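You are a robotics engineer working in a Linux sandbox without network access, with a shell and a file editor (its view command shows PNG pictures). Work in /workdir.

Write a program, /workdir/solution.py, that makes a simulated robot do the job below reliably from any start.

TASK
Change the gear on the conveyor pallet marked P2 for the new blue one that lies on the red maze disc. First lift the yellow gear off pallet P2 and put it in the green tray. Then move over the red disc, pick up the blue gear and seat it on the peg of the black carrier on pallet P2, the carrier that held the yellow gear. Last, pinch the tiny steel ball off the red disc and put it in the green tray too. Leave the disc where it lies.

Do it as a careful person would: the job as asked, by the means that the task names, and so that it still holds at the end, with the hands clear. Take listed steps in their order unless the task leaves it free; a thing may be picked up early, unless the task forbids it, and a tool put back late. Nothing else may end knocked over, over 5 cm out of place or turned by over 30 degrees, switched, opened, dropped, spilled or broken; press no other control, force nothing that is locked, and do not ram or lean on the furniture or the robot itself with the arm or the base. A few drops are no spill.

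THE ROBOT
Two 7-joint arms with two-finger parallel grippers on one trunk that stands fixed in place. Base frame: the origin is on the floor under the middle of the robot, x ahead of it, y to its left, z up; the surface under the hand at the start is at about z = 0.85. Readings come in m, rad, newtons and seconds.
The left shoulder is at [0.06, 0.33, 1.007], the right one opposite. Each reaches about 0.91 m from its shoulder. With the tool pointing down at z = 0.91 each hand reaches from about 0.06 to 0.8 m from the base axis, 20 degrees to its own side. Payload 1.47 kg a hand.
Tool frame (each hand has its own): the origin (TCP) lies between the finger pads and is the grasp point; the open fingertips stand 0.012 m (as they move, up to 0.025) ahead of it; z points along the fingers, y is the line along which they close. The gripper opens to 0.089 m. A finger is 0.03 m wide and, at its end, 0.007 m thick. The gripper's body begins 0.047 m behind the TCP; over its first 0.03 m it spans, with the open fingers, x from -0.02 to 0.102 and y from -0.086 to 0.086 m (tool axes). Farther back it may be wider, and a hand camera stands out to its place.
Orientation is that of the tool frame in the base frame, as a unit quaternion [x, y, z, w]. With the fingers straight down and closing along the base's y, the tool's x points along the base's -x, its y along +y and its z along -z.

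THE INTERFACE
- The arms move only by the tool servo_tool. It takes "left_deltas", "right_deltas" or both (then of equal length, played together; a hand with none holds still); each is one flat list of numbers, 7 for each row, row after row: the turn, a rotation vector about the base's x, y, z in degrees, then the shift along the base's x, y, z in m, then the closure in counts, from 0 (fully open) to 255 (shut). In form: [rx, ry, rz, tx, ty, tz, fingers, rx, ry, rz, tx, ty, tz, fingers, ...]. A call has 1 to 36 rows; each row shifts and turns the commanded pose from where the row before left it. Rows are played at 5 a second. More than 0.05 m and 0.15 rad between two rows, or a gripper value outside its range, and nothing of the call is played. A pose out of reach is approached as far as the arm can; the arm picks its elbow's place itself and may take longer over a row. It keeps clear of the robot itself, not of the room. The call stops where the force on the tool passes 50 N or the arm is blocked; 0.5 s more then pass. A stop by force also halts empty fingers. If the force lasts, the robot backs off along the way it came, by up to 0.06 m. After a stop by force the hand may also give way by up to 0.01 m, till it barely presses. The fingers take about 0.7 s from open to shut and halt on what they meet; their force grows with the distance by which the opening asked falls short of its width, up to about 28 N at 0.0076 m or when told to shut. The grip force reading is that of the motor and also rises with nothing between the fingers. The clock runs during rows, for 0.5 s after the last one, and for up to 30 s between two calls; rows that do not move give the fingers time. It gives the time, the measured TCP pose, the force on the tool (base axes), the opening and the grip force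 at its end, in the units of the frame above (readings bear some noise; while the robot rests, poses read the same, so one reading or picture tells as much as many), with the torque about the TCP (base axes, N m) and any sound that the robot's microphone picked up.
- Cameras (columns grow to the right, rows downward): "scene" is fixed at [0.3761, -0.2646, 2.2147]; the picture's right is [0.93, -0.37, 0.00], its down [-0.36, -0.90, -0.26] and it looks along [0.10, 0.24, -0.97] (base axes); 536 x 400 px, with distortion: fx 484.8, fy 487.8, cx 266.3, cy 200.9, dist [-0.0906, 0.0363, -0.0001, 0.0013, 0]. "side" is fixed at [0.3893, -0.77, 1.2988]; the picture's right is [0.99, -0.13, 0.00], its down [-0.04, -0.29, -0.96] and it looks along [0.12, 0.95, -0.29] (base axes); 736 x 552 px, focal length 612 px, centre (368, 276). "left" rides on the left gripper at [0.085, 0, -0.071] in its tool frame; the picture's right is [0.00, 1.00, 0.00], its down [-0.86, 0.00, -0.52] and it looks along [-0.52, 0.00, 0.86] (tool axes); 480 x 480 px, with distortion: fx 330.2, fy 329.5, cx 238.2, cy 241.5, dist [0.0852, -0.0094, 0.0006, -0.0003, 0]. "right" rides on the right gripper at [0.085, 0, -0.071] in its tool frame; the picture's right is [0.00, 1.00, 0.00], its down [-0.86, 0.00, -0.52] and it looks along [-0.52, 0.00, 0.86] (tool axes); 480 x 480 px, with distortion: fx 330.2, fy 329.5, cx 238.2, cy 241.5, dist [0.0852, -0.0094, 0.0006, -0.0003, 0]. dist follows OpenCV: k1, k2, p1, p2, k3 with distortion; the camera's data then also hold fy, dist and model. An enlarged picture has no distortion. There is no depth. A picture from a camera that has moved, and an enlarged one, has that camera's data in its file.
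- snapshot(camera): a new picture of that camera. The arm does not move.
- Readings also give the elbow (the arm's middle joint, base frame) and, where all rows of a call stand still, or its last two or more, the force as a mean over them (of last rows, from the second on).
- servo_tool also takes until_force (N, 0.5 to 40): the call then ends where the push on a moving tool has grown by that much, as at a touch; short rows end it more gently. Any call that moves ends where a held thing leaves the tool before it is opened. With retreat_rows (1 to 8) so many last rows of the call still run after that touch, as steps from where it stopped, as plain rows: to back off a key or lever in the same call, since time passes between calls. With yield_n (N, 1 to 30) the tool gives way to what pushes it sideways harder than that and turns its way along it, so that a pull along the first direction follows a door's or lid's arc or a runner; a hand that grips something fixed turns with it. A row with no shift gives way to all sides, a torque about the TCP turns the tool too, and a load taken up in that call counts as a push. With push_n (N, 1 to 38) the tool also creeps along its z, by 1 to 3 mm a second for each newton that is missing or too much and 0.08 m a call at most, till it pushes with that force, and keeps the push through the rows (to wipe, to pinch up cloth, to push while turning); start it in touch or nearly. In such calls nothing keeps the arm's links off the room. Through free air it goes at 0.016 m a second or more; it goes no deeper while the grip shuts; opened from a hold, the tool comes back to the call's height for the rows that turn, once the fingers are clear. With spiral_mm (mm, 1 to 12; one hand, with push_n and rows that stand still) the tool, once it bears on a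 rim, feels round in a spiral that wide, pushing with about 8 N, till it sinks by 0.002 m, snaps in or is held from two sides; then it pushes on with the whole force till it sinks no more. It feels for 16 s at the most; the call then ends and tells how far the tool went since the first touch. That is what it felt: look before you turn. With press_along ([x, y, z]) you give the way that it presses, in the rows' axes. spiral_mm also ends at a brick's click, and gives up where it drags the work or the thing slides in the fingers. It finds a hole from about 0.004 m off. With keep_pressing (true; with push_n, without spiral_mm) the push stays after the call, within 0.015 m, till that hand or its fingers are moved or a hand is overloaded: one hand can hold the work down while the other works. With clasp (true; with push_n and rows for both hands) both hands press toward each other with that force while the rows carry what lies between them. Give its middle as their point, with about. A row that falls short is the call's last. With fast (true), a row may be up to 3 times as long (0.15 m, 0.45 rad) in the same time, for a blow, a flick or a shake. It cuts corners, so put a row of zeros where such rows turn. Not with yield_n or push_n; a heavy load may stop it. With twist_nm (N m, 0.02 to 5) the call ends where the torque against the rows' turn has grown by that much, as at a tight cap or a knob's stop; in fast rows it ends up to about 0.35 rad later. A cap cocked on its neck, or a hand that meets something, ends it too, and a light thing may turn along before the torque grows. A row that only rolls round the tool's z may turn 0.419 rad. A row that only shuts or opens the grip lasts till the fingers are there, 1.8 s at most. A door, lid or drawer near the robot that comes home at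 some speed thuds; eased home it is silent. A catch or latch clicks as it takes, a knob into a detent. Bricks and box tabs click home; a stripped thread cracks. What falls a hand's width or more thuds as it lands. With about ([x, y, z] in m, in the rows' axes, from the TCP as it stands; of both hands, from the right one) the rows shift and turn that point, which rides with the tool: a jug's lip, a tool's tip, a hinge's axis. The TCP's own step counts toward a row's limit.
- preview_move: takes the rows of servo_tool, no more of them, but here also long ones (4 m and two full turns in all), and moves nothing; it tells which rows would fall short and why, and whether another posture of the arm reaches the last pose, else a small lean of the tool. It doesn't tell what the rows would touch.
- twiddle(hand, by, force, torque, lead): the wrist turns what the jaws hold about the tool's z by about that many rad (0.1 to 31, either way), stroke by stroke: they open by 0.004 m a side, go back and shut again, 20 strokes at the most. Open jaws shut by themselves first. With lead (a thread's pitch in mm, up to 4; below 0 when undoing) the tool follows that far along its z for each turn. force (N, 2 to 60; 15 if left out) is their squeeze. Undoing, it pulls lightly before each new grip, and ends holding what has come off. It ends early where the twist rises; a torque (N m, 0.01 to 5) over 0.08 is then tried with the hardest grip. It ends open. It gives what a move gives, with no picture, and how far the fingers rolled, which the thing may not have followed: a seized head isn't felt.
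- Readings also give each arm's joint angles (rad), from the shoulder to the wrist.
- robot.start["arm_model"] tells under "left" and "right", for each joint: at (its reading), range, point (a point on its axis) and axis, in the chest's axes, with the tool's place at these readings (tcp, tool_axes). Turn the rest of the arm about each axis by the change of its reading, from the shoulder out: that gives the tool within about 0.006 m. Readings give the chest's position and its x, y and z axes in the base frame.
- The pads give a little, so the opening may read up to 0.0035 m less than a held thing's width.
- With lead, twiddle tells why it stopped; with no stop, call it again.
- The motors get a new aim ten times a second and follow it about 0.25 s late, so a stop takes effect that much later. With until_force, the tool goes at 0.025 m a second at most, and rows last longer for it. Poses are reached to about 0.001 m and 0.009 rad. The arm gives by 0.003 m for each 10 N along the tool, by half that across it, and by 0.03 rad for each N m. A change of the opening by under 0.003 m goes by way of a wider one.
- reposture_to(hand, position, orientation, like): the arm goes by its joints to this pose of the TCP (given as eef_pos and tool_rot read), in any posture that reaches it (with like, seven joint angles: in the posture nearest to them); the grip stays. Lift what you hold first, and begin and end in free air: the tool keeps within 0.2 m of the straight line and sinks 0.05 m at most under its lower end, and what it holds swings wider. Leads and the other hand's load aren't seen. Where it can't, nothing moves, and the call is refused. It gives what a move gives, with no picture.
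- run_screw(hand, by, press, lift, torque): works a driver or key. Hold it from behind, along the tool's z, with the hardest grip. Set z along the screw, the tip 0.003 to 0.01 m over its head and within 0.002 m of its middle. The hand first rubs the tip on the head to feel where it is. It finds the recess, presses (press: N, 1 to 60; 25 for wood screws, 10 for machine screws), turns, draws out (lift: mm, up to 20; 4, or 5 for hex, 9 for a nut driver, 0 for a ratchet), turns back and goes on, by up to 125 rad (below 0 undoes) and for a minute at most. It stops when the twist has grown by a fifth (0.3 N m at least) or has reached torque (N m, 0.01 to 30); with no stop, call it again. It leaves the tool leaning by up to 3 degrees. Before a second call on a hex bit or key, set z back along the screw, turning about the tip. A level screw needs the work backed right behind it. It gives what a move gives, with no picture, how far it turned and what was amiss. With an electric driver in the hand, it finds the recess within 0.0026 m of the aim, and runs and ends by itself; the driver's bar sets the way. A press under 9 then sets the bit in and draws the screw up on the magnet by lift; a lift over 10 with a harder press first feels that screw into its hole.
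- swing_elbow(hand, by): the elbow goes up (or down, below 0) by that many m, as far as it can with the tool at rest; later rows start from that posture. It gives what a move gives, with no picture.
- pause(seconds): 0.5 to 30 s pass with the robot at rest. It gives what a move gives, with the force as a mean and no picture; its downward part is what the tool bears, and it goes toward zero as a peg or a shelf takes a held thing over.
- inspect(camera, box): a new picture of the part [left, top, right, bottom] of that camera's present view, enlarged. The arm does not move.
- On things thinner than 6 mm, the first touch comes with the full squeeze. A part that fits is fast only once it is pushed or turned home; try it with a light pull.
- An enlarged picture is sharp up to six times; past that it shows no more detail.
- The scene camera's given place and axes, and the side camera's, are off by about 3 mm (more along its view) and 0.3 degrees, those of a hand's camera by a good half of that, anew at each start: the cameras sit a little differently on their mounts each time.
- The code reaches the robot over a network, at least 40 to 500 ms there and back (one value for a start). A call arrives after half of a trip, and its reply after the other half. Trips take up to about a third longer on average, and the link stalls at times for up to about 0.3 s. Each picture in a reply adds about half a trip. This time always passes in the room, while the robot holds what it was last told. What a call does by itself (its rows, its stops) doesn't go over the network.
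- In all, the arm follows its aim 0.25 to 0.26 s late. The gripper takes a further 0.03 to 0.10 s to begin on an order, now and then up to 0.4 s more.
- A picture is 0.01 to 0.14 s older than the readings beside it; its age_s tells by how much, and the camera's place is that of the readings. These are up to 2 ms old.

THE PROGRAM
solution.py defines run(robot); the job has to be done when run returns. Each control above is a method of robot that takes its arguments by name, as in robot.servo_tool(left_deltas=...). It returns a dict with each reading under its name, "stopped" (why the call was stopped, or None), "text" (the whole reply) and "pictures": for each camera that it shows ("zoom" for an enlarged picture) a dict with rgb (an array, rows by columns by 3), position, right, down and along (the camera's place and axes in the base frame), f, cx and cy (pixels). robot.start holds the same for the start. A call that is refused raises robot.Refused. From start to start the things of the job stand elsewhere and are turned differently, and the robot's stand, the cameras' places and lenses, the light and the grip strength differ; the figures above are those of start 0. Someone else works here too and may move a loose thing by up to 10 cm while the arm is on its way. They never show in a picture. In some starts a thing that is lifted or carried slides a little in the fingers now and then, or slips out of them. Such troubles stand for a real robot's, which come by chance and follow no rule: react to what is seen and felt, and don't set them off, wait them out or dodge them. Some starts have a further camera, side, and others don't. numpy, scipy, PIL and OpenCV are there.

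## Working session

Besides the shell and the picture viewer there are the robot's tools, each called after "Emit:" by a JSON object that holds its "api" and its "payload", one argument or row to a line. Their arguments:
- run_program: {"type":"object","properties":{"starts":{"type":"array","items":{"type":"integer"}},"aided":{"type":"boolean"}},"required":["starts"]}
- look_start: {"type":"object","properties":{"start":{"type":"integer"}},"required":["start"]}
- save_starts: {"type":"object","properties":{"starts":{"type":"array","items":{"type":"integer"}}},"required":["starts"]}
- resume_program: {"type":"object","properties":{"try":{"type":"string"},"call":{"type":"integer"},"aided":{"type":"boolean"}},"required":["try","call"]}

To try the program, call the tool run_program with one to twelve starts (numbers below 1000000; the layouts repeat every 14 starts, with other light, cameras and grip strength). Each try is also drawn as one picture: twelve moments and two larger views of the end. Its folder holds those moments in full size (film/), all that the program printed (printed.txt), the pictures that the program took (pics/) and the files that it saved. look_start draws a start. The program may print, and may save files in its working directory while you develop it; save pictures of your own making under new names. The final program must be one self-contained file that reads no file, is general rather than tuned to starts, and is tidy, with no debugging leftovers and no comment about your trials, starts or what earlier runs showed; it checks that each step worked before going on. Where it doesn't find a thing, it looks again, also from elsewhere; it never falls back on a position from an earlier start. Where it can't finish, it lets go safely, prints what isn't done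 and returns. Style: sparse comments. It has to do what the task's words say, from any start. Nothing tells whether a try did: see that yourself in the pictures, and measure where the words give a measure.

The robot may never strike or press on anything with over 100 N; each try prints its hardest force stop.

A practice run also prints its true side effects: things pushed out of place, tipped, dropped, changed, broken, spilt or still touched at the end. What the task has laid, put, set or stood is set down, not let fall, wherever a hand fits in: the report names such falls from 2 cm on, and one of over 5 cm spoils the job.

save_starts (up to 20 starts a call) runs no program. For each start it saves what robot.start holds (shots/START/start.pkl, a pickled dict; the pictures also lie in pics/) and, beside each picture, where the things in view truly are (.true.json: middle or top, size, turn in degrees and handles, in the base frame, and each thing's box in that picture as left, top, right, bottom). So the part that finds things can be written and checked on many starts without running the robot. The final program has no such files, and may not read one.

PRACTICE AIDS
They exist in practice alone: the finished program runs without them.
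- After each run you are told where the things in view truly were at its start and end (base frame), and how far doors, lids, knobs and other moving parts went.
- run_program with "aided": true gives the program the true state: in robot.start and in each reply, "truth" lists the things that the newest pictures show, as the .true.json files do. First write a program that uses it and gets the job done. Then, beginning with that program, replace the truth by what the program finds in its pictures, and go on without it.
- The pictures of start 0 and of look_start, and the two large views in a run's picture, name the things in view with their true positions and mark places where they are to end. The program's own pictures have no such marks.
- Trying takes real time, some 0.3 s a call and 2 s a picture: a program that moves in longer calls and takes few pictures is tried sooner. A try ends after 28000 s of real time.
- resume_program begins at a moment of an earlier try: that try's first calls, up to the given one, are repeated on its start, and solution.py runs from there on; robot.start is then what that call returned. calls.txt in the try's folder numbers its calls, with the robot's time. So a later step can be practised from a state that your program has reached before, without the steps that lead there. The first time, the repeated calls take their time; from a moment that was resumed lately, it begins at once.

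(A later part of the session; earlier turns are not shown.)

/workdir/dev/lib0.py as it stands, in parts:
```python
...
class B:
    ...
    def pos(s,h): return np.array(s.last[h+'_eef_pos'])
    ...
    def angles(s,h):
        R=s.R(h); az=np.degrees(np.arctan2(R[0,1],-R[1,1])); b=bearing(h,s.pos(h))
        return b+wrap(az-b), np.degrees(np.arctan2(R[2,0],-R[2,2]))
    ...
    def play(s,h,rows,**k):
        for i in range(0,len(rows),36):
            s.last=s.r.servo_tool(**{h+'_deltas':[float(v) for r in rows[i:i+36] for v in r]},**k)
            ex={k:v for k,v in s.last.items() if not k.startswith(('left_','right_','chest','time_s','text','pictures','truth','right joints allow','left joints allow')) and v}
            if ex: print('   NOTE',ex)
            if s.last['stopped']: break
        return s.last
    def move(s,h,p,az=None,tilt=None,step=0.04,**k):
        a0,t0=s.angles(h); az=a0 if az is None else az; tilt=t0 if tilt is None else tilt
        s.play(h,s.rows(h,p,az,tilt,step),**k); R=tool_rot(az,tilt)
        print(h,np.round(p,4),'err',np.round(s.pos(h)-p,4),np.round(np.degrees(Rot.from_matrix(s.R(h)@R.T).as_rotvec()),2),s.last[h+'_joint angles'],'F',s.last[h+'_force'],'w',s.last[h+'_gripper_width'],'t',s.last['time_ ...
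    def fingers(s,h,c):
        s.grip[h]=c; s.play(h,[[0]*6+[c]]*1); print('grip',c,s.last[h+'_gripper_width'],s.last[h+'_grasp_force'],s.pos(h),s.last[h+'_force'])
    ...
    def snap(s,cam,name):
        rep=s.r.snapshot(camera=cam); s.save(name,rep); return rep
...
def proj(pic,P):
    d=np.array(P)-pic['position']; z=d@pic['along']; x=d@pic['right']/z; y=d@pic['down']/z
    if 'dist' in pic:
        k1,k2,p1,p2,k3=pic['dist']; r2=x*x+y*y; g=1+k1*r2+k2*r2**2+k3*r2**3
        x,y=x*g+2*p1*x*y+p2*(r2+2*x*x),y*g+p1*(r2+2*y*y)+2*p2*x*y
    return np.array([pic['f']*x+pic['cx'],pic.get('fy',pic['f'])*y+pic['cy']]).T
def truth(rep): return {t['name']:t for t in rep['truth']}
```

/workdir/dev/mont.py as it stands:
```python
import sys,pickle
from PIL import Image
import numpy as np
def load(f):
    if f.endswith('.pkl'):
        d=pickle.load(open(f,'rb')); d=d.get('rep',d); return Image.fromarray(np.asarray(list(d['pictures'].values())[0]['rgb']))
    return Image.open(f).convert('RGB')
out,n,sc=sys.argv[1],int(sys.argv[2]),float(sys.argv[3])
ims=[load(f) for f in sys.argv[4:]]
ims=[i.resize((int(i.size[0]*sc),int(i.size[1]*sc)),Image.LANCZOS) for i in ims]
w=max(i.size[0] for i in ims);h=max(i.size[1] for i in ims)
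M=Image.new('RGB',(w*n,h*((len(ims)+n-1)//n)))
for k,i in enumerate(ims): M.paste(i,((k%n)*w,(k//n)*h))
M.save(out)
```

```bash
cd /workdir; R=runs/004_start0; head -14 $R/printed.txt; python3 dev/mont.py pics/a.png 3 1.2 $R/{a,b,c,d,e,sc}.pkl;  python3 dev/mont.py pics/b.png 4 0.9 $R/y{0,1,2,3,4,5,6,7,8,9,10}.pkl
python3 - <<'E'
import pickle,sys,cv2,numpy as np
sys.path.insert(0,'dev')
from lib0 import *
out=[]
for n,ax in (('a',0),('b',1),('c',1),('d',1)):
    d=pickle.load(open(f'runs/004_start0/{n}.pkl','rb')); p=d['rep']['pictures']['zoom']; L=d['last']
    R=Rot.from_quat(L['right_tool_rot']).as_matrix(); t=np.array(L['right_eef_pos'])
    a,z=np.meshgrid(np.arange(-0.14,0.14,0.0005),np.arange(-0.2,0.04,0.0005))
    P=t+a[...,None]*R[:,ax]+z[...,None]*R[:,2]
    u=proj(p,P.reshape(-1,3)).reshape(*a.shape,2).astype(np.float32)
    im=cv2.remap(np.ascontiguousarray(p['rgb']),u[...,0],u[...,1],cv2.INTER_CUBIC); g=im.copy()
    for k in range(0,560,40): cv2.line(g,(k,0),(k,480),(255,0,0) if k==280 else (0,255,255),1)
    for k in range(0,480,40): cv2.line(g,(0,k),(560,k),(255,0,0) if k==400 else (0,255,255),1)
    out.append(cv2.addWeighted(im,.6,g,.4,0))
cv2.imwrite('pics/c.png',np.vstack([np.hstack(out[:2]),np.hstack(out[2:])])[...,::-1])
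E
```

```text
left [0.2  0.58 1.2 ] err [0.0004 0.0002 0.0021] [-0.31  0.08  0.26] [-0.354, -0.595, -0.4, 1.824, -0.227, 1.873, 0.293] F [0.1, -0.7, 0.1] w 0.0888 t 7.1
right [ 0.44 -0.2   1.14] err [ 0.0007 -0.0014 -0.0005] [-0.34  0.01  0.07] [1.115, -0.298, -0.639, 1.78, -0.18, 1.606, -2.564] F [-0.2, 0.3, -0.6] w 0.0891 t 8.3
right [ 0.44 -0.2   1.14] err [-0.0015  0.0019  0.0004] [ 0.07 -0.25  0.06] [0.85, -0.265, -0.424, 1.791, -0.108, 1.588, -1.047] F [-0.5, 0.0, 0.3] w 0.0891 t 11.8
grip 100 0.0542 0.0 [ 0.4385 -0.1979  1.1405] [-0.4, 0.0, 0.6]
grip 230 0.0087 0.0 [ 0.4385 -0.1979  1.1405] [-0.5, -0.6, 0.5]
right [ 0.44 -0.2   1.14] err [-0.0002 -0.0006 -0.0001] [-0.23  0.01 -0.16] [0.667, -0.241, -0.281, 1.785, -0.07, 1.588, 0.482] F [0.5, -0.4, 0.2] w 0.0087 t 18.1
grip 0 0.0888 0.1 [ 0.4398 -0.2006  1.1399] [0.1, 0.3, 0.0]
right [ 0.733 -0.144  1.106] err [0.0007 0.002  0.0007] [-0.16  0.18  0.16] [0.405, 0.593, -0.323, 0.963, 0.368, 1.278, -0.532] F [-0.3, -1.2, -0.5] w 0.0888 t 22.9
right [ 0.733 -0.144  1.074] err [-0.0006 -0.0016 -0.0002] [-0.02 -0.01  0.  ] [0.426, 0.548, -0.321, 1.129, 0.365, 1.159, -0.562] F [0.1, 0.4, 0.2] w 0.0888 t 24.7
right [ 0.733 -0.144  1.074] err [-0.0003 -0.0008  0.0003] [-0.02 -0.01  0.  ] [0.426, 0.552, -0.321, 1.122, 0.365, 1.164, -0.56] F [-0.7, -0.6, -0.1] w 0.0888 t 25.6
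right [ 0.733 -0.144  1.034] err [ 0.      0.0004 -0.0002] [-0.02 -0.01  0.  ] [0.44, 0.541, -0.309, 1.253, 0.37, 1.045, -0.585] F [-0.3, -0.1, 0.6] w 0.0888 t 28.2
grip 255 0.0824 27.4 [ 0.7331 -0.1437  1.0345] [0.3, -0.3, 2.1]
right [ 0.733 -0.144  1.094] err [-0.0007 -0.0001 -0.001 ] [0.41 0.31 0.14] [0.4, 0.562, -0.3, 1.051, 0.361, 1.222, -0.545] F [0.3, 0.0, -1.0] w 0.0824 t 34.1
{'name': '9-tooth gear', 'centre': [0.733, -0.145, 1.086], 'size': [0.083, 0.084, 0.037], 'yaw': -73.0, 'tilt': 1, 'foot_top_z': [1.067, 1.105]}
```

View /workdir/pics/c.png

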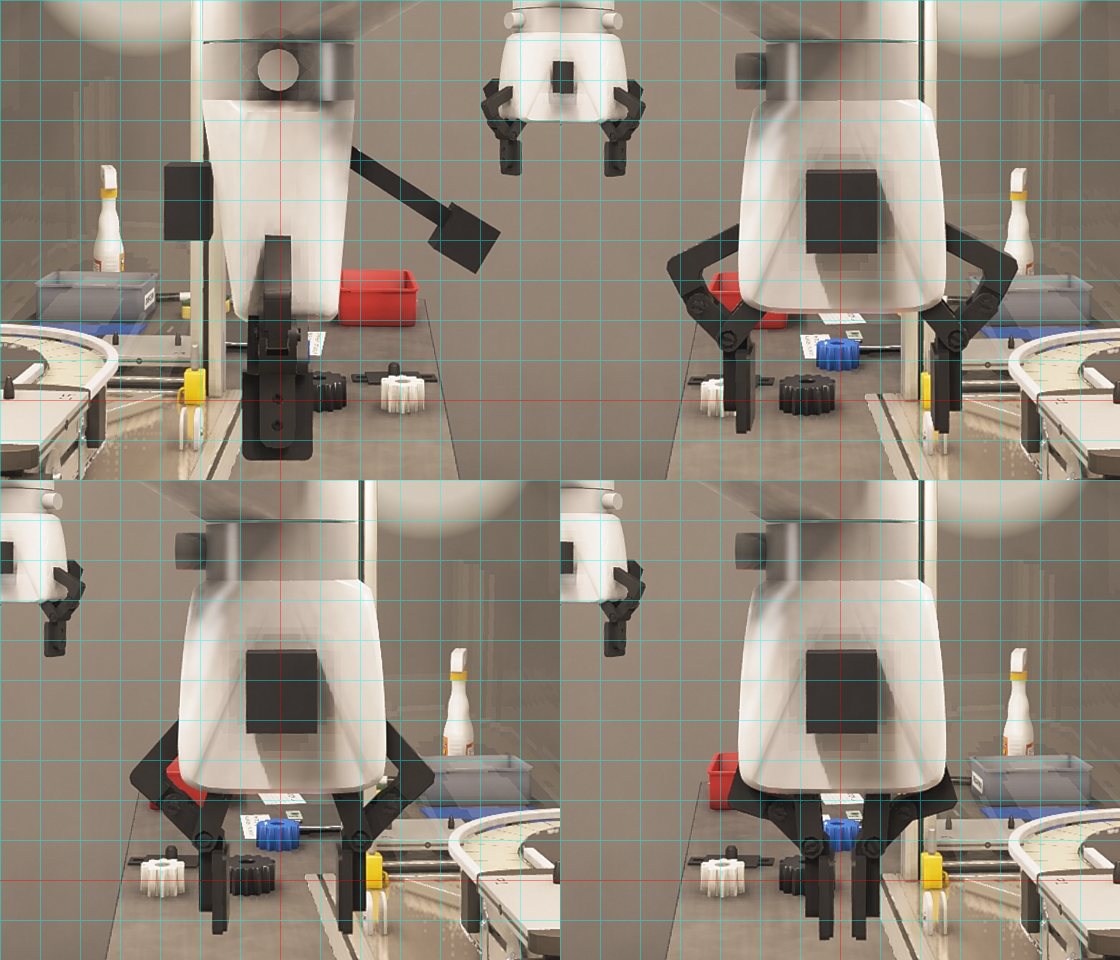

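View /workdir/pics/b.png

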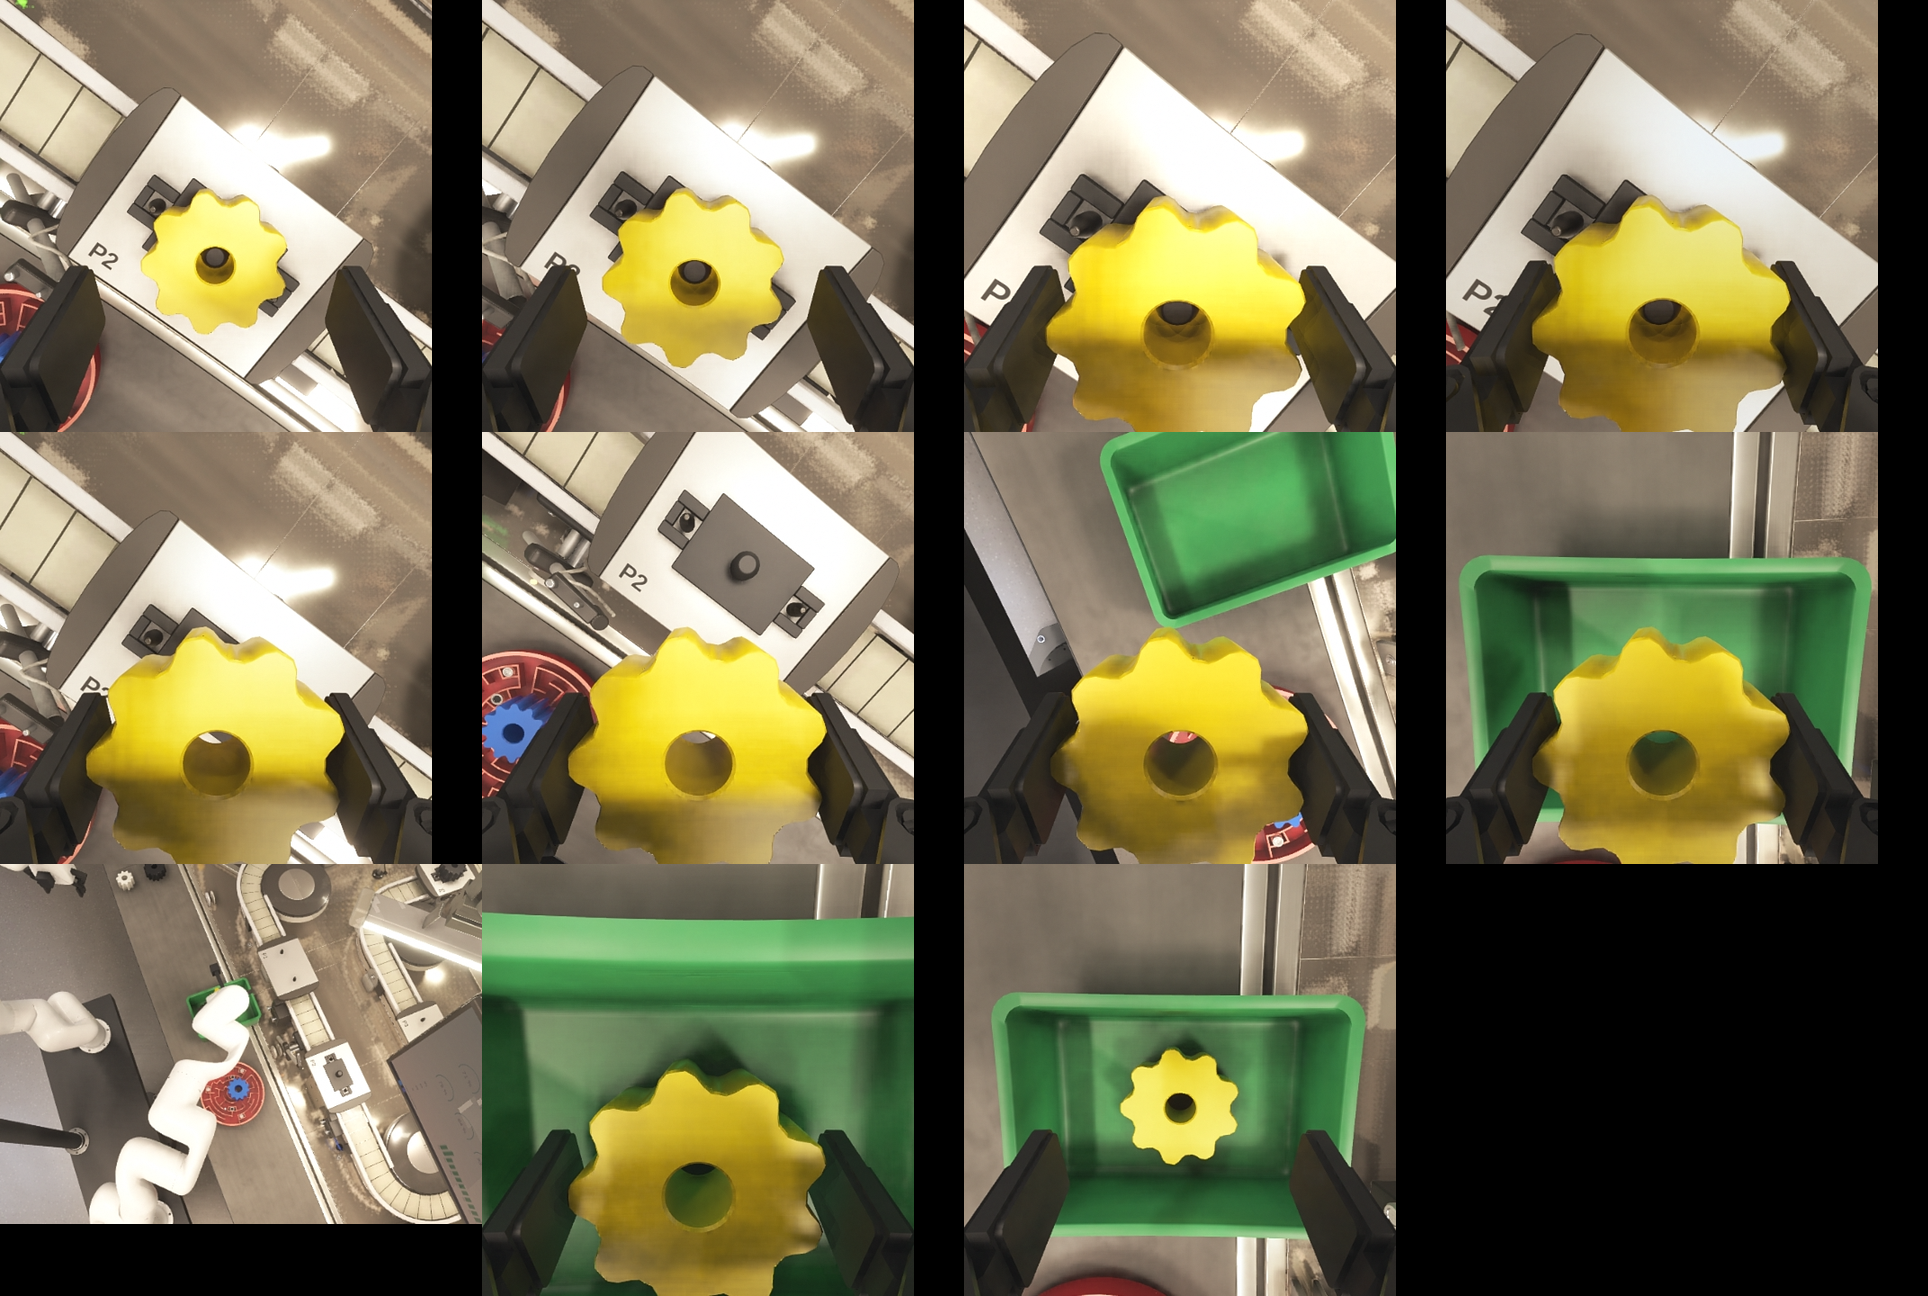

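```bash
cd /workdir; cat dev/lib0.py > solution.py; cat >> solution.py <<'E'
def run(robot):
    b=B(robot); h='right'
    def tr(n):
        rep=b.snap(h,n); T=truth(rep); print('   ',n,[(k,T[k]['centre'],T[k]['tilt']) for k in('12-tooth gear','steel ball','gear carrier') if k in T]); return T
    G=np.array([0.46, -0.06, 0.892]); P=np.array([0.733,-0.143,1.008]); W=np.array([0.511,0.196,0.854]); Bl=np.array([0.402,-0.098,0.878])
    b.move(h,G+[0,0,0.11],45,22); tr('b0')
    g=G+[0,0,0.012]
    b.move(h,g+[0,0,0.04]); b.move(h,g,until_force=6,step=0.005)
    b.fingers(h,255); tr('b1'); off=b.pos(h)-(G-[0,0,0.0185])
    b.move(h,g+[0,0,0.05],step=0.01); tr('b2')
    b.move(h,g+[0.05,-0.02,0.19]); 
    b.move(h,P+off+[0.003,0.002,0.05]); tr('b3')
    b.move(h,P+off+[0.003,0.002,0.025],step=0.01); tr('b4')
    b.move(h,P+off+[0.003,0.002,-0.004],step=0.003,until_force=8); tr('b5')
    b.fingers(h,30); tr('b6')
    b.move(h,P+off+[0,0,0.06],step=0.01); tr('b7')
    b.move(h,Bl+[0.05,0,0.2],0,15); 
    b.move(h,Bl+[0,0,0.08],0,0); b.fingers(h,190); tr('c0')
    b.move(h,Bl+[0,0,0.04]); b.move(h,Bl+[0,0,0.04]); tr('c1')
    b.move(h,Bl+[0,0,0.015],step=0.002,until_force=3); tr('c2')
    b.move(h,b.pos(h)+[0,0,0.001]); tr('c3')
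    b.fingers(h,255); tr('c4')
    b.move(h,b.pos(h)+[0,0,0.06],step=0.01); tr('c5')
    b.move(h,W+[-0.068,0,0.12],0,0); tr('c6')
    b.move(h,W+[-0.068,0,0.04]); 
    b.move(h,W+[-0.068,0,0.015],step=0.002,until_force=3); tr('c7')
    b.fingers(h,200); tr('c8')
    b.move(h,W+[-0.068,0,0.12],step=0.01); tr('c9')
    b.r.pause(seconds=3); tr('c10')
E
```

```text
(no output)
```

Emit:
{"api": "resume_program", "payload": {
  "try": "004_start0",
  "call": 37,
  "aided": true
}}

```text
start 0: the program ran to its end; ended at 98 s after 45 calls; force stops 0; side effects: none; picture: runs/005_start0/film.png
truly, at the start (base frame, m): 9-tooth gear middle [0.733, -0.144, 1.026], turned -73.0 degrees; good tray top [0.511, 0.196, 0.854], turned 179.0 degrees; 12-tooth gear middle [0.46, -0.06, 0.892], turned -90.0 degrees; carrier top [0.732, -0.143, 1.008], turned -90.0 degrees; steel ball middle [0.402, -0.098, 0.878], turned -125.0 degrees; maze disc middle [0.44, -0.06, 0.862], turned -90.0 degrees; inspection stop finger middle [0.707, -0.23, 0.983], slid to -0.0 (shut 0.0, open 0.042); passed-parts tray middle [0.511, 0.196, 0.885], turned 179.0 degrees; gear carrier middle [0.732, -0.143, 1.015], turned -90.0 degrees; conveyor pallet middle [0.732, -0.143, 0.995], turned -90.0 degrees; loading stop finger middle [0.707, 0.13, 0.983], slid to -0.0 (shut 0.0, open 0.042)
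truly, at the end (base frame, m): 9-tooth gear middle [0.513, 0.198, 0.872], turned -21.0 degrees; good tray top [0.511, 0.196, 0.854], turned 179.0 degrees; 12-tooth gear middle [0.731, -0.144, 1.026], turned -87.0 degrees; carrier top [0.732, -0.143, 1.008], turned -90.0 degrees; steel ball middle [0.443, 0.197, 0.858], turned -125.0 degrees; passed-parts tray middle [0.511, 0.196, 0.885], turned 179.0 degrees; loading stop finger middle [0.707, 0.13, 0.983], slid to -0.0 (shut 0.0, open 0.042); maze disc middle [0.44, -0.06, 0.862], turned -90.0 degrees; conveyor pallet middle [0.733, 0.217, 0.995], turned -90.0 degrees; 10-tooth gear middle [0.36, 0.8, 0.868], turned 90.0 degrees; conveyor pallet middle [0.732, -0.143, 0.995], turned -90.0 degrees; gear carrier middle [0.732, -0.143, 1.016], turned -90.0 degrees
truly, parts that move: inspection stop finger slides from 0 (shut) to 42 (open) mm: -0 at the start, -0 to -0 on the way, -0 at the end; loading stop finger slides from 0 (shut) to 42 (open) mm: -0 at the start, -0 to -0 on the way, -0 at the end; right bend wheel turns from 0 (shut) to 360 (open) degrees: 0 at the start, 0 to 0 on the way, 0 at the end
er', [0.732, -0.143, 1.016], 0)]
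right [ 0.4022 -0.0982  0.8999] err [-0.0017 -0.0006  0.0001] [0. 0. 0.] [0.74, -0.105, -0.141, 2.361, -0.019, 0.883, 0.611] F [-0.9, -0.6, -0.6] w 0.0227 t 79.7
    c3 [('12-tooth gear', [0.731, -0.144, 1.026], 0), ('steel ball', [0.402, -0.098, 0.878], 0), ('gear carrier', [0.732, -0.143, 1.016], 0)]
grip 255 0.0077 28.3 [ 0.4006 -0.0988  0.8998] [-1.0, -0.2, -0.5]
    c4 [('12-tooth gear', [0.731, -0.144, 1.026], 0), ('steel ball', [0.402, -0.099, 0.878], 1), ('gear carrier', [0.732, -0.143, 1.016], 0)]
right [ 0.4006 -0.0988  0.9598] err [0.0019 0.0002 0.0002] [0. 0. 0.] [0.73, -0.18, -0.129, 2.253, -0.026, 1.066, 0.616] F [0.0, -0.4, -0.3] w 0.0077 t 83.0
    c5 [('12-tooth gear', [0.731, -0.144, 1.026], 0), ('steel ball', [0.404, -0.098, 0.938], 1), ('gear carrier', [0.732, -0.143, 1.016], 0)]
right [0.443 0.196 0.974] err [0.0008 0.     0.0019] [0. 0. 0.] [0.916, 0.677, 0.042, 1.058, -0.028, 1.407, 0.955] F [-0.4, 0.6, -0.8] w 0.0077 t 85.5
    c6 [('12-tooth gear', [0.731, -0.144, 1.026], 0), ('steel ball', [0.445, 0.196, 0.953], 1), ('gear carrier', [0.732, -0.143, 1.016], 0)]
right [0.443 0.196 0.894] err [-0.0015 -0.0009  0.0018] [ 0.11 -0.11  0.  ] [0.913, 0.688, 0.044, 1.272, -0.03, 1.18, 0.958] F [-0.4, -0.6, 0.5] w 0.0077 t 87.0
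   NOTE {'stopped': "stopped in row 9 (right hand): the force on the tool changed by as much as was asked; the commanded pose now lies on the row's line, as far along as the tool got", 'stopped in row 9 (right hand)': "the force on the tool changed by as much as was asked; the commanded pose now lies on the row's line, as far along as the tool got"}
right [0.443 0.196 0.869] err [-0.0008  0.001   0.011 ] [-0.    0.11 -0.  ] [0.942, 0.709, 0.002, 1.281, -0.002, 1.152, 0.944] F [-0.9, -0.4, 0.4] w 0.0077 t 89.4
    c7 [('12-tooth gear', [0.731, -0.144, 1.026], 0), ('steel ball', [0.443, 0.197, 0.858], 1)]
grip 200 0.0195 0.2 [0.4422 0.197  0.8799] [0.3, 0.2, 0.6]
    c8 [('12-tooth gear', [0.731, -0.144, 1.026], 0), ('steel ball', [0.443, 0.197, 0.858], 1)]
right [0.443 0.196 0.974] err [-0.0009  0.0002  0.0001] [0. 0. 0.] [0.939, 0.672, 0.005, 1.073, -0.003, 1.396, 0.944] F [-0.7, -0.3, 0.5] w 0.0195 t 93.5
    c9 [('12-tooth gear', [0.731, -0.144, 1.026], 0), ('steel ball', [0.443, 0.197, 0.858], 1), ('gear carrier', [0.732, -0.143, 1.016], 0)]
    c10 [('12-tooth gear', [0.731, -0.144, 1.026], 0), ('steel ball', [0.443, 0.197, 0.858], 1), ('gear carrier', [0.732, -0.143, 1.016], 0)]
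```

```bash
cd /workdir; R=runs/005_start0; head -32 $R/printed.txt | cut -c1-200;  python3 dev/mont.py pics/b.png 5 0.8 $R/b{0,1,3,4,5,7}.pkl $R/c{0,1,2,4,5,6,7,8,9}.pkl
```

```text
right [ 0.46  -0.06   1.002] err [-0.0012  0.0012 -0.0007] [ 0.36 -0.18 -0.16] [0.658, -0.232, -0.082, 2.321, 0.099, 0.672, -0.274] F [0.4, -0.3, -0.3] w 0.0891 t 50.2
    b0 [('12-tooth gear', [0.46, -0.06, 0.892], 0), ('steel ball', [0.402, -0.098, 0.878], 0), ('gear carrier', [0.733, -0.143, 1.016], 0)]
right [ 0.46  -0.06   0.944] err [-0.0007 -0.0003  0.0008] [-0.52  0.32  0.06] [0.66, -0.152, -0.084, 2.41, 0.126, 0.513, -0.307] F [-0.6, 0.2, 0.8] w 0.0891 t 51.5
right [ 0.46  -0.06   0.904] err [ 0.0009 -0.0017 -0.001 ] [-0.1 -0.1  0. ] [0.668, -0.072, -0.087, 2.461, 0.18, 0.384, -0.36] F [0.1, -0.4, 0.2] w 0.0891 t 53.9
grip 255 0.0672 27.5 [ 0.4608 -0.0617  0.9034] [-0.5, -0.3, -0.1]
    b1 [('12-tooth gear', [0.461, -0.061, 0.892], 0), ('steel ball', [0.402, -0.098, 0.878], 0), ('gear carrier', [0.733, -0.143, 1.016], 0)]
right [ 0.46  -0.06   0.954] err [-0.0002 -0.0004  0.0003] [-0.1 -0.1 -0. ] [0.649, -0.168, -0.073, 2.395, 0.122, 0.543, -0.304] F [-0.4, -0.2, 0.1] w 0.0672 t 57.7
    b2 [('12-tooth gear', [0.461, -0.06, 0.943], 0), ('steel ball', [0.402, -0.098, 0.878], 0), ('gear carrier', [0.733, -0.143, 1.016], 0)]
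right [ 0.51  -0.08   1.094] err [ 0.0003 -0.0005  0.0017] [0.21 0.03 0.06] [0.675, -0.164, -0.199, 1.972, 0.103, 0.967, -0.353] F [-0.4, 0.1, -1.5] w 0.0672 t 59.4
right [ 0.7368 -0.1427  1.0879] err [ 0.0016  0.0009 -0.0007] [0.27 0.06 0.01] [0.354, 0.621, -0.271, 0.963, 0.401, 1.274, -0.688] F [0.4, 0.4, 0.5] w 0.0672 t 61.3
    b3 [('12-tooth gear', [0.739, -0.142, 1.075], 0), ('steel ball', [0.402, -0.098, 0.878], 0), ('gear carrier', [0.733, -0.143, 1.016], 0)]
right [ 0.7368 -0.1427  1.0629] err [-0.0003 -0.0002 -0.0001] [-0.03 -0.31  0.06] [0.377, 0.579, -0.272, 1.101, 0.396, 1.175, -0.712] F [-0.1, 0.0, -0.3] w 0.0672 t 62.7
    b4 [('12-tooth gear', [0.737, -0.143, 1.052], 0), ('steel ball', [0.402, -0.098, 0.878], 0), ('gear carrier', [0.733, -0.143, 1.016], 0)]
   NOTE {'stopped': "stopped in row 6 (right hand): the force on the tool changed by as much as was asked; the commanded pose now lies on the row's line, as far along as the tool got", 'stopped in row
right [ 0.7368 -0.1427  1.0339] err [-0.0004 -0.001   0.0238] [ 0.15 -0.28 -0.08] [0.374, 0.574, -0.265, 1.126, 0.4, 1.154, -0.719] F [0.2, -1.1, 0.0] w 0.0672 t 64.9
    b5 [('12-tooth gear', [0.737, -0.143, 1.047], 1), ('steel ball', [0.402, -0.098, 0.878], 0), ('gear carrier', [0.733, -0.143, 1.015], 0)]
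grip 30 0.078 0.1 [ 0.7359 -0.1432  1.0581] [0.2, -0.5, 0.3]
    b6 [('12-tooth gear', [0.731, -0.144, 1.026], 0), ('steel ball', [0.402, -0.098, 0.878], 0), ('gear carrier', [0.732, -0.143, 1.016], 0)]
right [ 0.7338 -0.1447  1.0979] err [ 0.0009  0.0004 -0.0007] [0.   0.15 0.01] [0.346, 0.611, -0.26, 0.946, 0.384, 1.299, -0.677] F [0.0, 0.8, 0.4] w 0.078 t 68.0
    b7 [('12-tooth gear', [0.731, -0.144, 1.026], 0), ('steel ball', [0.402, -0.098, 0.878], 0), ('gear carrier', [0.732, -0.143, 1.016], 0)]
right [ 0.452 -0.098  1.078] err [-0.0009  0.0016 -0.0003] [ 0.01 -0.29 -0.11] [0.747, -0.26, -0.12, 2.059, -0.206, 1.131, 0.696] F [-0.1, -0.5, 1.1] w 0.078 t 70.7
right [ 0.402 -0.098  0.958] err [ 0.0003 -0.0011  0.0005] [0. 0. 0.] [0.749, -0.18, -0.148, 2.257, -0.03, 1.061, 0.618] F [0.2, 0.5, 0.5] w 0.078 t 72.1
grip 190 0.0227 0.0 [ 0.4023 -0.0992  0.9584] [-0.6, -0.2, 0.1]
    c0 [('12-tooth gear', [0.731, -0.144, 1.026], 0), ('steel ball', [0.402, -0.098, 0.878], 0), ('gear carrier', [0.732, -0.143, 1.016], 0)]
right [ 0.402 -0.098  0.918] err [ 0.     -0.0002 -0.0004] [ 0.    0.   -0.11] [0.744, -0.129, -0.145, 2.33, -0.023, 0.939, 0.614] F [0.0, 0.1, 0.5] w 0.0227 t 74.6
right [ 0.402 -0.098  0.918] err [0.0001 0.0004 0.0006] [0.   0.   0.11] [0.744, -0.127, -0.143, 2.327, -0.023, 0.942, 0.614] F [1.0, 0.6, -0.5] w 0.0227 t 75.5
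    c1 [('12-tooth gear', [0.731, -0.144, 1.026], 0), ('steel ball', [0.402, -0.098, 0.878], 0), ('gear carrier', [0.732, -0.143, 1.016], 0)]
   NOTE {'stopped': "stopped in row 12 (right hand): the force on the tool changed by as much as was asked; the commanded pose now lies on the row's line, as far along as the tool got", 'stopped in ro
right [ 0.402 -0.098  0.893] err [ 0.0002 -0.0002  0.0059] [ 0.  0. -0.] [0.74, -0.098, -0.141, 2.358, -0.017, 0.881, 0.611] F [0.0, 0.0, 1.5] w 0.0227 t 78.6
    c2 [('12-tooth gear', [0.731, -0.144, 1.026], 0), ('steel ball', [0.402, -0.098, 0.878], 0), ('gear carrier', [0.732, -0.143, 1.016], 0)]
right [ 0.4022 -0.0982  0.8999] err [-0.0017 -0.0006  0.0001] [0. 0. 0.] [0.74, -0.105, -0.141, 2.361, -0.019, 0.883, 0.611] F [-0.9, -0.6, -0.6] w 0.0227 t 79.7
    c3 [('12-tooth gear', [0.731, -0.144, 1.026], 0), ('steel ball', [0.402, -0.098, 0.878], 0), ('gear carrier', [0.732, -0.143, 1.016], 0)]
```

View /workdir/pics/b.png

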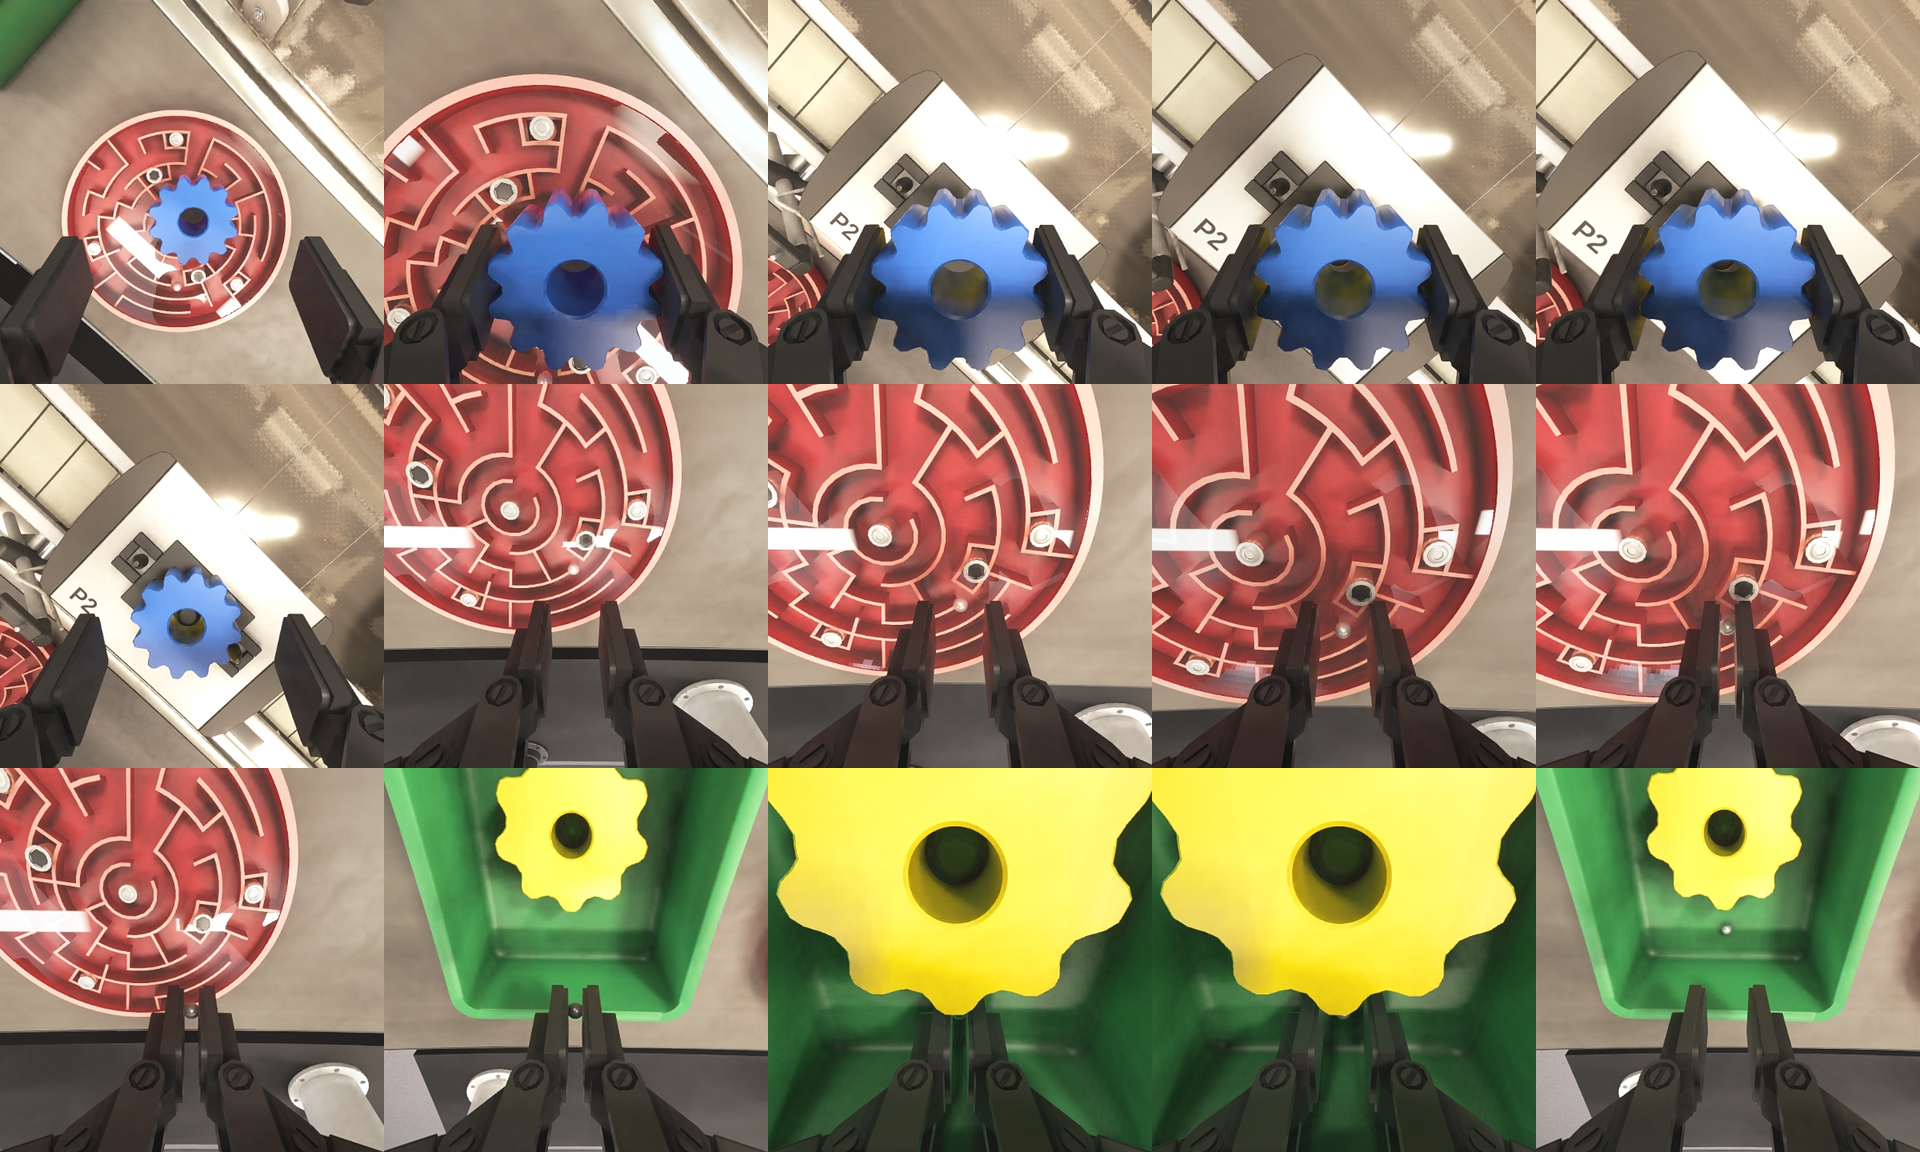

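Emit:
{"api": "save_starts", "payload": {
  "starts": [14,15,16,17,18,19,20,21,22,23,24,25,26,27,28,29,30,31,32,33]
}}

```text
shots/14: start.pkl, pics/000_scene.true.json, pics/000_right.true.json, pics/000_left.true.json, pics/000_side.true.json
shots/15: start.pkl, pics/000_scene.true.json, pics/000_right.true.json, pics/000_left.true.json, pics/000_side.true.json
shots/16: start.pkl, pics/000_scene.true.json, pics/000_right.true.json, pics/000_left.true.json, pics/000_side.true.json
shots/17: start.pkl, pics/000_scene.true.json, pics/000_right.true.json, pics/000_left.true.json, pics/000_side.true.json
shots/18: start.pkl, pics/000_scene.true.json, pics/000_right.true.json, pics/000_left.true.json, pics/000_side.true.json
shots/19: start.pkl, pics/000_scene.true.json, pics/000_right.true.json, pics/000_left.true.json, pics/000_side.true.json
shots/20: start.pkl, pics/000_scene.true.json, pics/000_right.true.json, pics/000_left.true.json, pics/000_side.true.json
shots/21: start.pkl, pics/000_scene.true.json, pics/000_right.true.json, pics/000_left.true.json, pics/000_side.true.json
shots/22: start.pkl, pics/000_scene.true.json, pics/000_right.true.json, pics/000_left.true.json, pics/000_side.true.json
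shots/23: start.pkl, pics/000_scene.true.json, pics/000_right.true.json, pics/000_left.true.json, pics/000_side.true.json
shots/24: start.pkl, pics/000_scene.true.json, pics/000_right.true.json, pics/000_left.true.json, pics/000_side.true.json
shots/25: start.pkl, pics/000_scene.true.json, pics/000_right.true.json, pics/000_left.true.json, pics/000_side.true.json
shots/26: start.pkl, pics/000_scene.true.json, pics/000_right.true.json, pics/000_left.true.json, pics/000_side.true.json
shots/27: start.pkl, pics/000_scene.true.json, pics/000_right.true.json, pics/000_left.true.json, pics/000_side.true.json
shots/28: start.pkl, pics/000_scene.true.json, pics/000_right.true.json, pics/000_left.true.json, pics/000_side.true.json
shots/29: start.pkl, pics/000_scene.true.json, pics/000_right.true.json, pics/000_left.true.json, pics/000_side.true.json
shots/30: start.pkl, pics/000_scene.true.json, pics/000_right.true.json, pics/000_left.true.json, pics/000_side.true.json
shots/31: start.pkl, pics/000_scene.true.json, pics/000_right.true.json, pics/000_left.true.json, pics/000_side.true.json
shots/32: start.pkl, pics/000_scene.true.json, pics/000_right.true.json, pics/000_left.true.json, pics/000_side.true.json
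shots/33: start.pkl, pics/000_scene.true.json, pics/000_right.true.json, pics/000_left.true.json, pics/000_side.true.json
```

```bash
cd /workdir; python3 - <<'E'
import pickle,sys,cv2,numpy as np
sys.path.insert(0,'dev')
from lib0 import *
def rect(p,c,half,res):
    a=np.arange(-half,half+res/2,res); X,Y=np.meshgrid(a,a)
    P=np.stack([c[0]+X,c[1]+Y,0*X+c[2]],-1)
    u=proj(p,P.reshape(-1,3)).reshape(*X.shape,2).astype(np.float32)
    return cv2.remap(np.ascontiguousarray(p['rgb']),u[...,0],u[...,1],cv2.INTER_CUBIC)
for f,c,n,col in (('runs/003_start3/yz.pkl',[0.783,-0.094,1.045],9,'y'),('runs/003_start3/gz.pkl',[0.51,-0.01,0.911],12,'b')):
    p=pickle.load(open(f,'rb'))['rep']['pictures']['zoom']
    im=rect(p,c,0.06,0.0001).astype(float)
    m=(np.minimum(im[...,0],im[...,1])-im[...,2]>45) if col=='y' else (im[...,2]-im[...,0]>45)
    cs,hi=cv2.findContours(m.astype(np.uint8),cv2.RETR_CCOMP,cv2.CHAIN_APPROX_NONE)
    C=max(cs,key=cv2.contourArea); M=cv2.moments(C); cen=np.array([M['m10'],M['m01']])/M['m00']
    d=(C[:,0]-cen)*1e-4; r=np.hypot(*d.T); th=np.arctan2(d[:,1],d[:,0])
    ph=np.angle(np.sum((r-r.mean())*np.exp(1j*n*th)))/n
    f=((th-ph)*n/(2*np.pi)+.5)%1-.5
    print(col,'centre off',(cen-600)*1e-4,'phase',np.degrees(ph))
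    for k in np.arange(-.5,.5,.05):
        s=np.abs(f-k)<.012; print('  %.2f %.4f +-%.4f'%(k,r[s].mean(),r[s].std()))
p=pickle.load(open('runs/004_start0/y5.pkl','rb'))['rep']['pictures']['right']
a=rect(p,[0.7325,-0.143,1.008],0.08,0.00025)
p=pickle.load(open('runs/004_start0/y10.pkl','rb'))['rep']['pictures']['right']
b=rect(p,[0.511,0.196,0.92],0.12,0.000375)
for im,s in((a,40),(b,80/3)):
    for k in np.arange(0,641,s):
        k=int(round(k)); im[k:k+1,::3]=(255,0,0); im[::3,k:k+1]=(255,0,0)
cv2.imwrite('pics/a.png',np.hstack([a,b])[...,::-1])
E
```

```text
y centre off [-0.00093512  0.00030893] phase 7.043448205082608
  -0.50 0.0350 +-0.0001
  -0.45 0.0350 +-0.0001
  -0.40 0.0351 +-0.0001
  -0.35 0.0359 +-0.0002
  -0.30 0.0369 +-0.0002
  -0.25 0.0383 +-0.0003
  -0.20 0.0400 +-0.0002
  -0.15 0.0409 +-0.0002
  -0.10 0.0418 +-0.0001
  -0.05 0.0419 +-0.0001
  -0.00 0.0419 +-0.0000
  0.05 0.0419 +-0.0000
  0.10 0.0418 +-0.0001
  0.15 0.0409 +-0.0001
  0.20 0.0399 +-0.0002
  0.25 0.0383 +-0.0002
  0.30 0.0369 +-0.0002
  0.35 0.0359 +-0.0001
  0.40 0.0351 +-0.0001
  0.45 0.0350 +-0.0001
b centre off [-0.00028125 -0.00014476] phase -0.08130911362837213
  -0.50 0.0278 +-0.0001
  -0.45 0.0278 +-0.0001
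  -0.40 0.0280 +-0.0001
  -0.35 0.0285 +-0.0002
  -0.30 0.0293 +-0.0003
  -0.25 0.0305 +-0.0003
  -0.20 0.0318 +-0.0002
  -0.15 0.0327 +-0.0002
  -0.10 0.0334 +-0.0002
  -0.05 0.0336 +-0.0001
  -0.00 0.0337 +-0.0001
  0.05 0.0336 +-0.0001
  0.10 0.0334 +-0.0002
  0.15 0.0327 +-0.0002
  0.20 0.0318 +-0.0002
  0.25 0.0304 +-0.0003
  0.30 0.0293 +-0.0003
  0.35 0.0285 +-0.0003
  0.40 0.0279 +-0.0002
  0.45 0.0278 +-0.0001
```

View /workdir/pics/a.png

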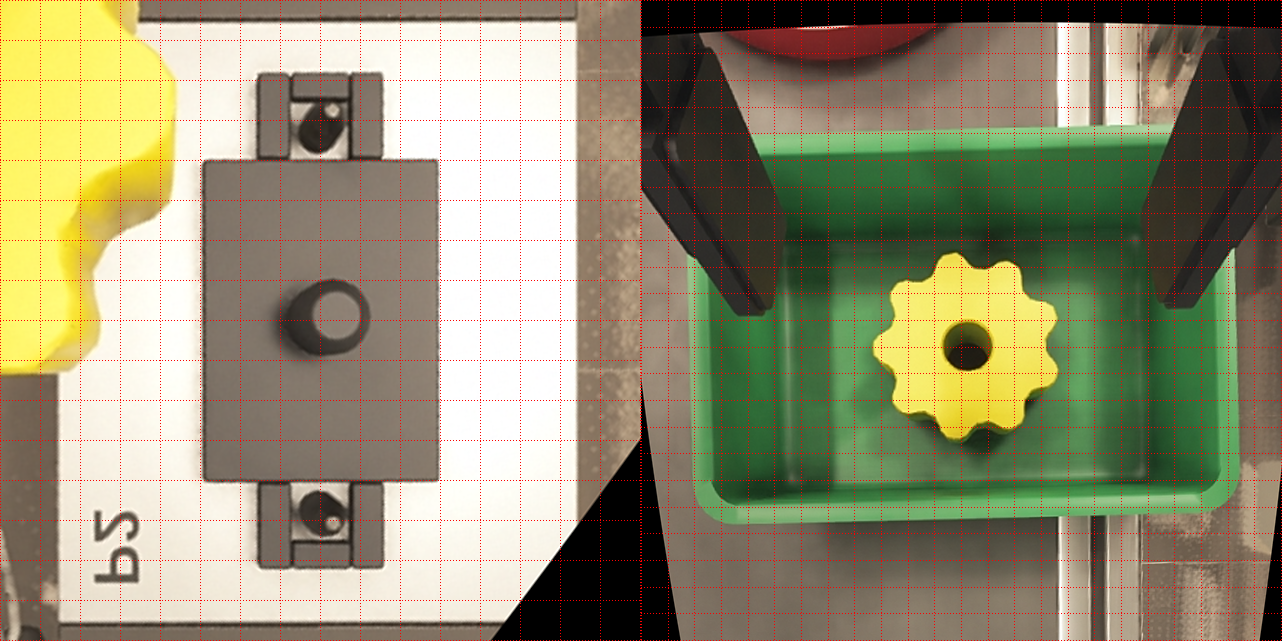

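```bash
cd /workdir; cat dev/lib0.py > solution.py; cat >> solution.py <<'E'
def run(robot):
    b=B(robot); h='right'; b.grip[h]=255
    def tr(n):
        rep=b.snap(h,n); T=truth(rep); print('   ',n,[(k,T[k]['centre'],T[k]['tilt']) for k in('12-tooth gear','gear carrier') if k in T]); return T
    p0=b.pos(h); cmd=p0.copy(); print(p0,b.angles(h))
    for d,n in (([0,0,.03],2),([-.1,0,0],3),([0,.1,0],3),([.1,-.1,0],4),([0,0,-.03],3),([.001,0,0],1),([0,.001,0],1),([-.001,0,0],1),([0,-.001,0],1)):
        d=np.array(d,float); cmd+=d
        b.play(h,[[0,0,0,*(d/n),255]]*n); e0=b.pos(h)-cmd
        b.play(h,[[0,0,0,0,0,0,255]]*2); e1=b.pos(h)-cmd
        b.last=b.r.pause(seconds=2); e2=b.pos(h)-cmd
        print(d,(e0*1e3).round(1),(e1*1e3).round(1),(e2*1e3).round(1))
    T=tr('s0'); off=b.pos(h)-np.array(T['12-tooth gear']['centre'])
    P=np.array([0.7325,-0.143,1.0265])
    for dx in (0.001,0.002,0.003,0.004):
        b.move(h,P+off+[dx,0,0.026]); b.move(h,P+off+[dx,0,0.026])
        b.move(h,P+off+[dx,0,-0.004],step=0.003,until_force=5); tr('s1')
        if b.pos(h)[2]-off[2]>1.035:
            b.play(h,[[0,0,0,0,0,0,255]]*3,push_n=6,spiral_mm=5,press_along=[0,0,-1]); print(b.pos(h)-off,b.last['time_s']); T=tr('s2')
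        b.move(h,b.pos(h)+[0,0,0.03],step=0.005); T=tr('s3'); off=b.pos(h)-np.array(T['12-tooth gear']['centre'])
E
sed -n 8,16p runs/005_start0/calls.txt; head -3 runs/005_start0/calls.txt; grep -n . runs/005_start0/calls.txt | sed -n 38,54p
```

```text
8 14.8 s servo_tool
9 14.9 s inspect
10 18.1 s servo_tool
11 18.2 s inspect
12 19.7 s servo_tool
13 19.8 s snapshot
14 22.9 s servo_tool
15 23.0 s snapshot
16 24.6 s servo_tool
1 7.1 s servo_tool
2 8.4 s servo_tool
3 8.5 s inspect
38:38 50.2 s servo_tool
39:39 50.3 s snapshot
40:40 51.5 s servo_tool
41:41 53.9 s servo_tool
42:42 55.7 s servo_tool
43:43 55.8 s snapshot
44:44 57.7 s servo_tool
45:45 57.9 s snapshot
46:46 59.4 s servo_tool
47:47 61.3 s servo_tool
48:48 61.4 s snapshot
49:49 62.7 s servo_tool
50:50 62.9 s snapshot
51:51 64.9 s servo_tool
52:52 65.0 s snapshot
53:53 66.3 s servo_tool
54:54 66.4 s snapshot
```

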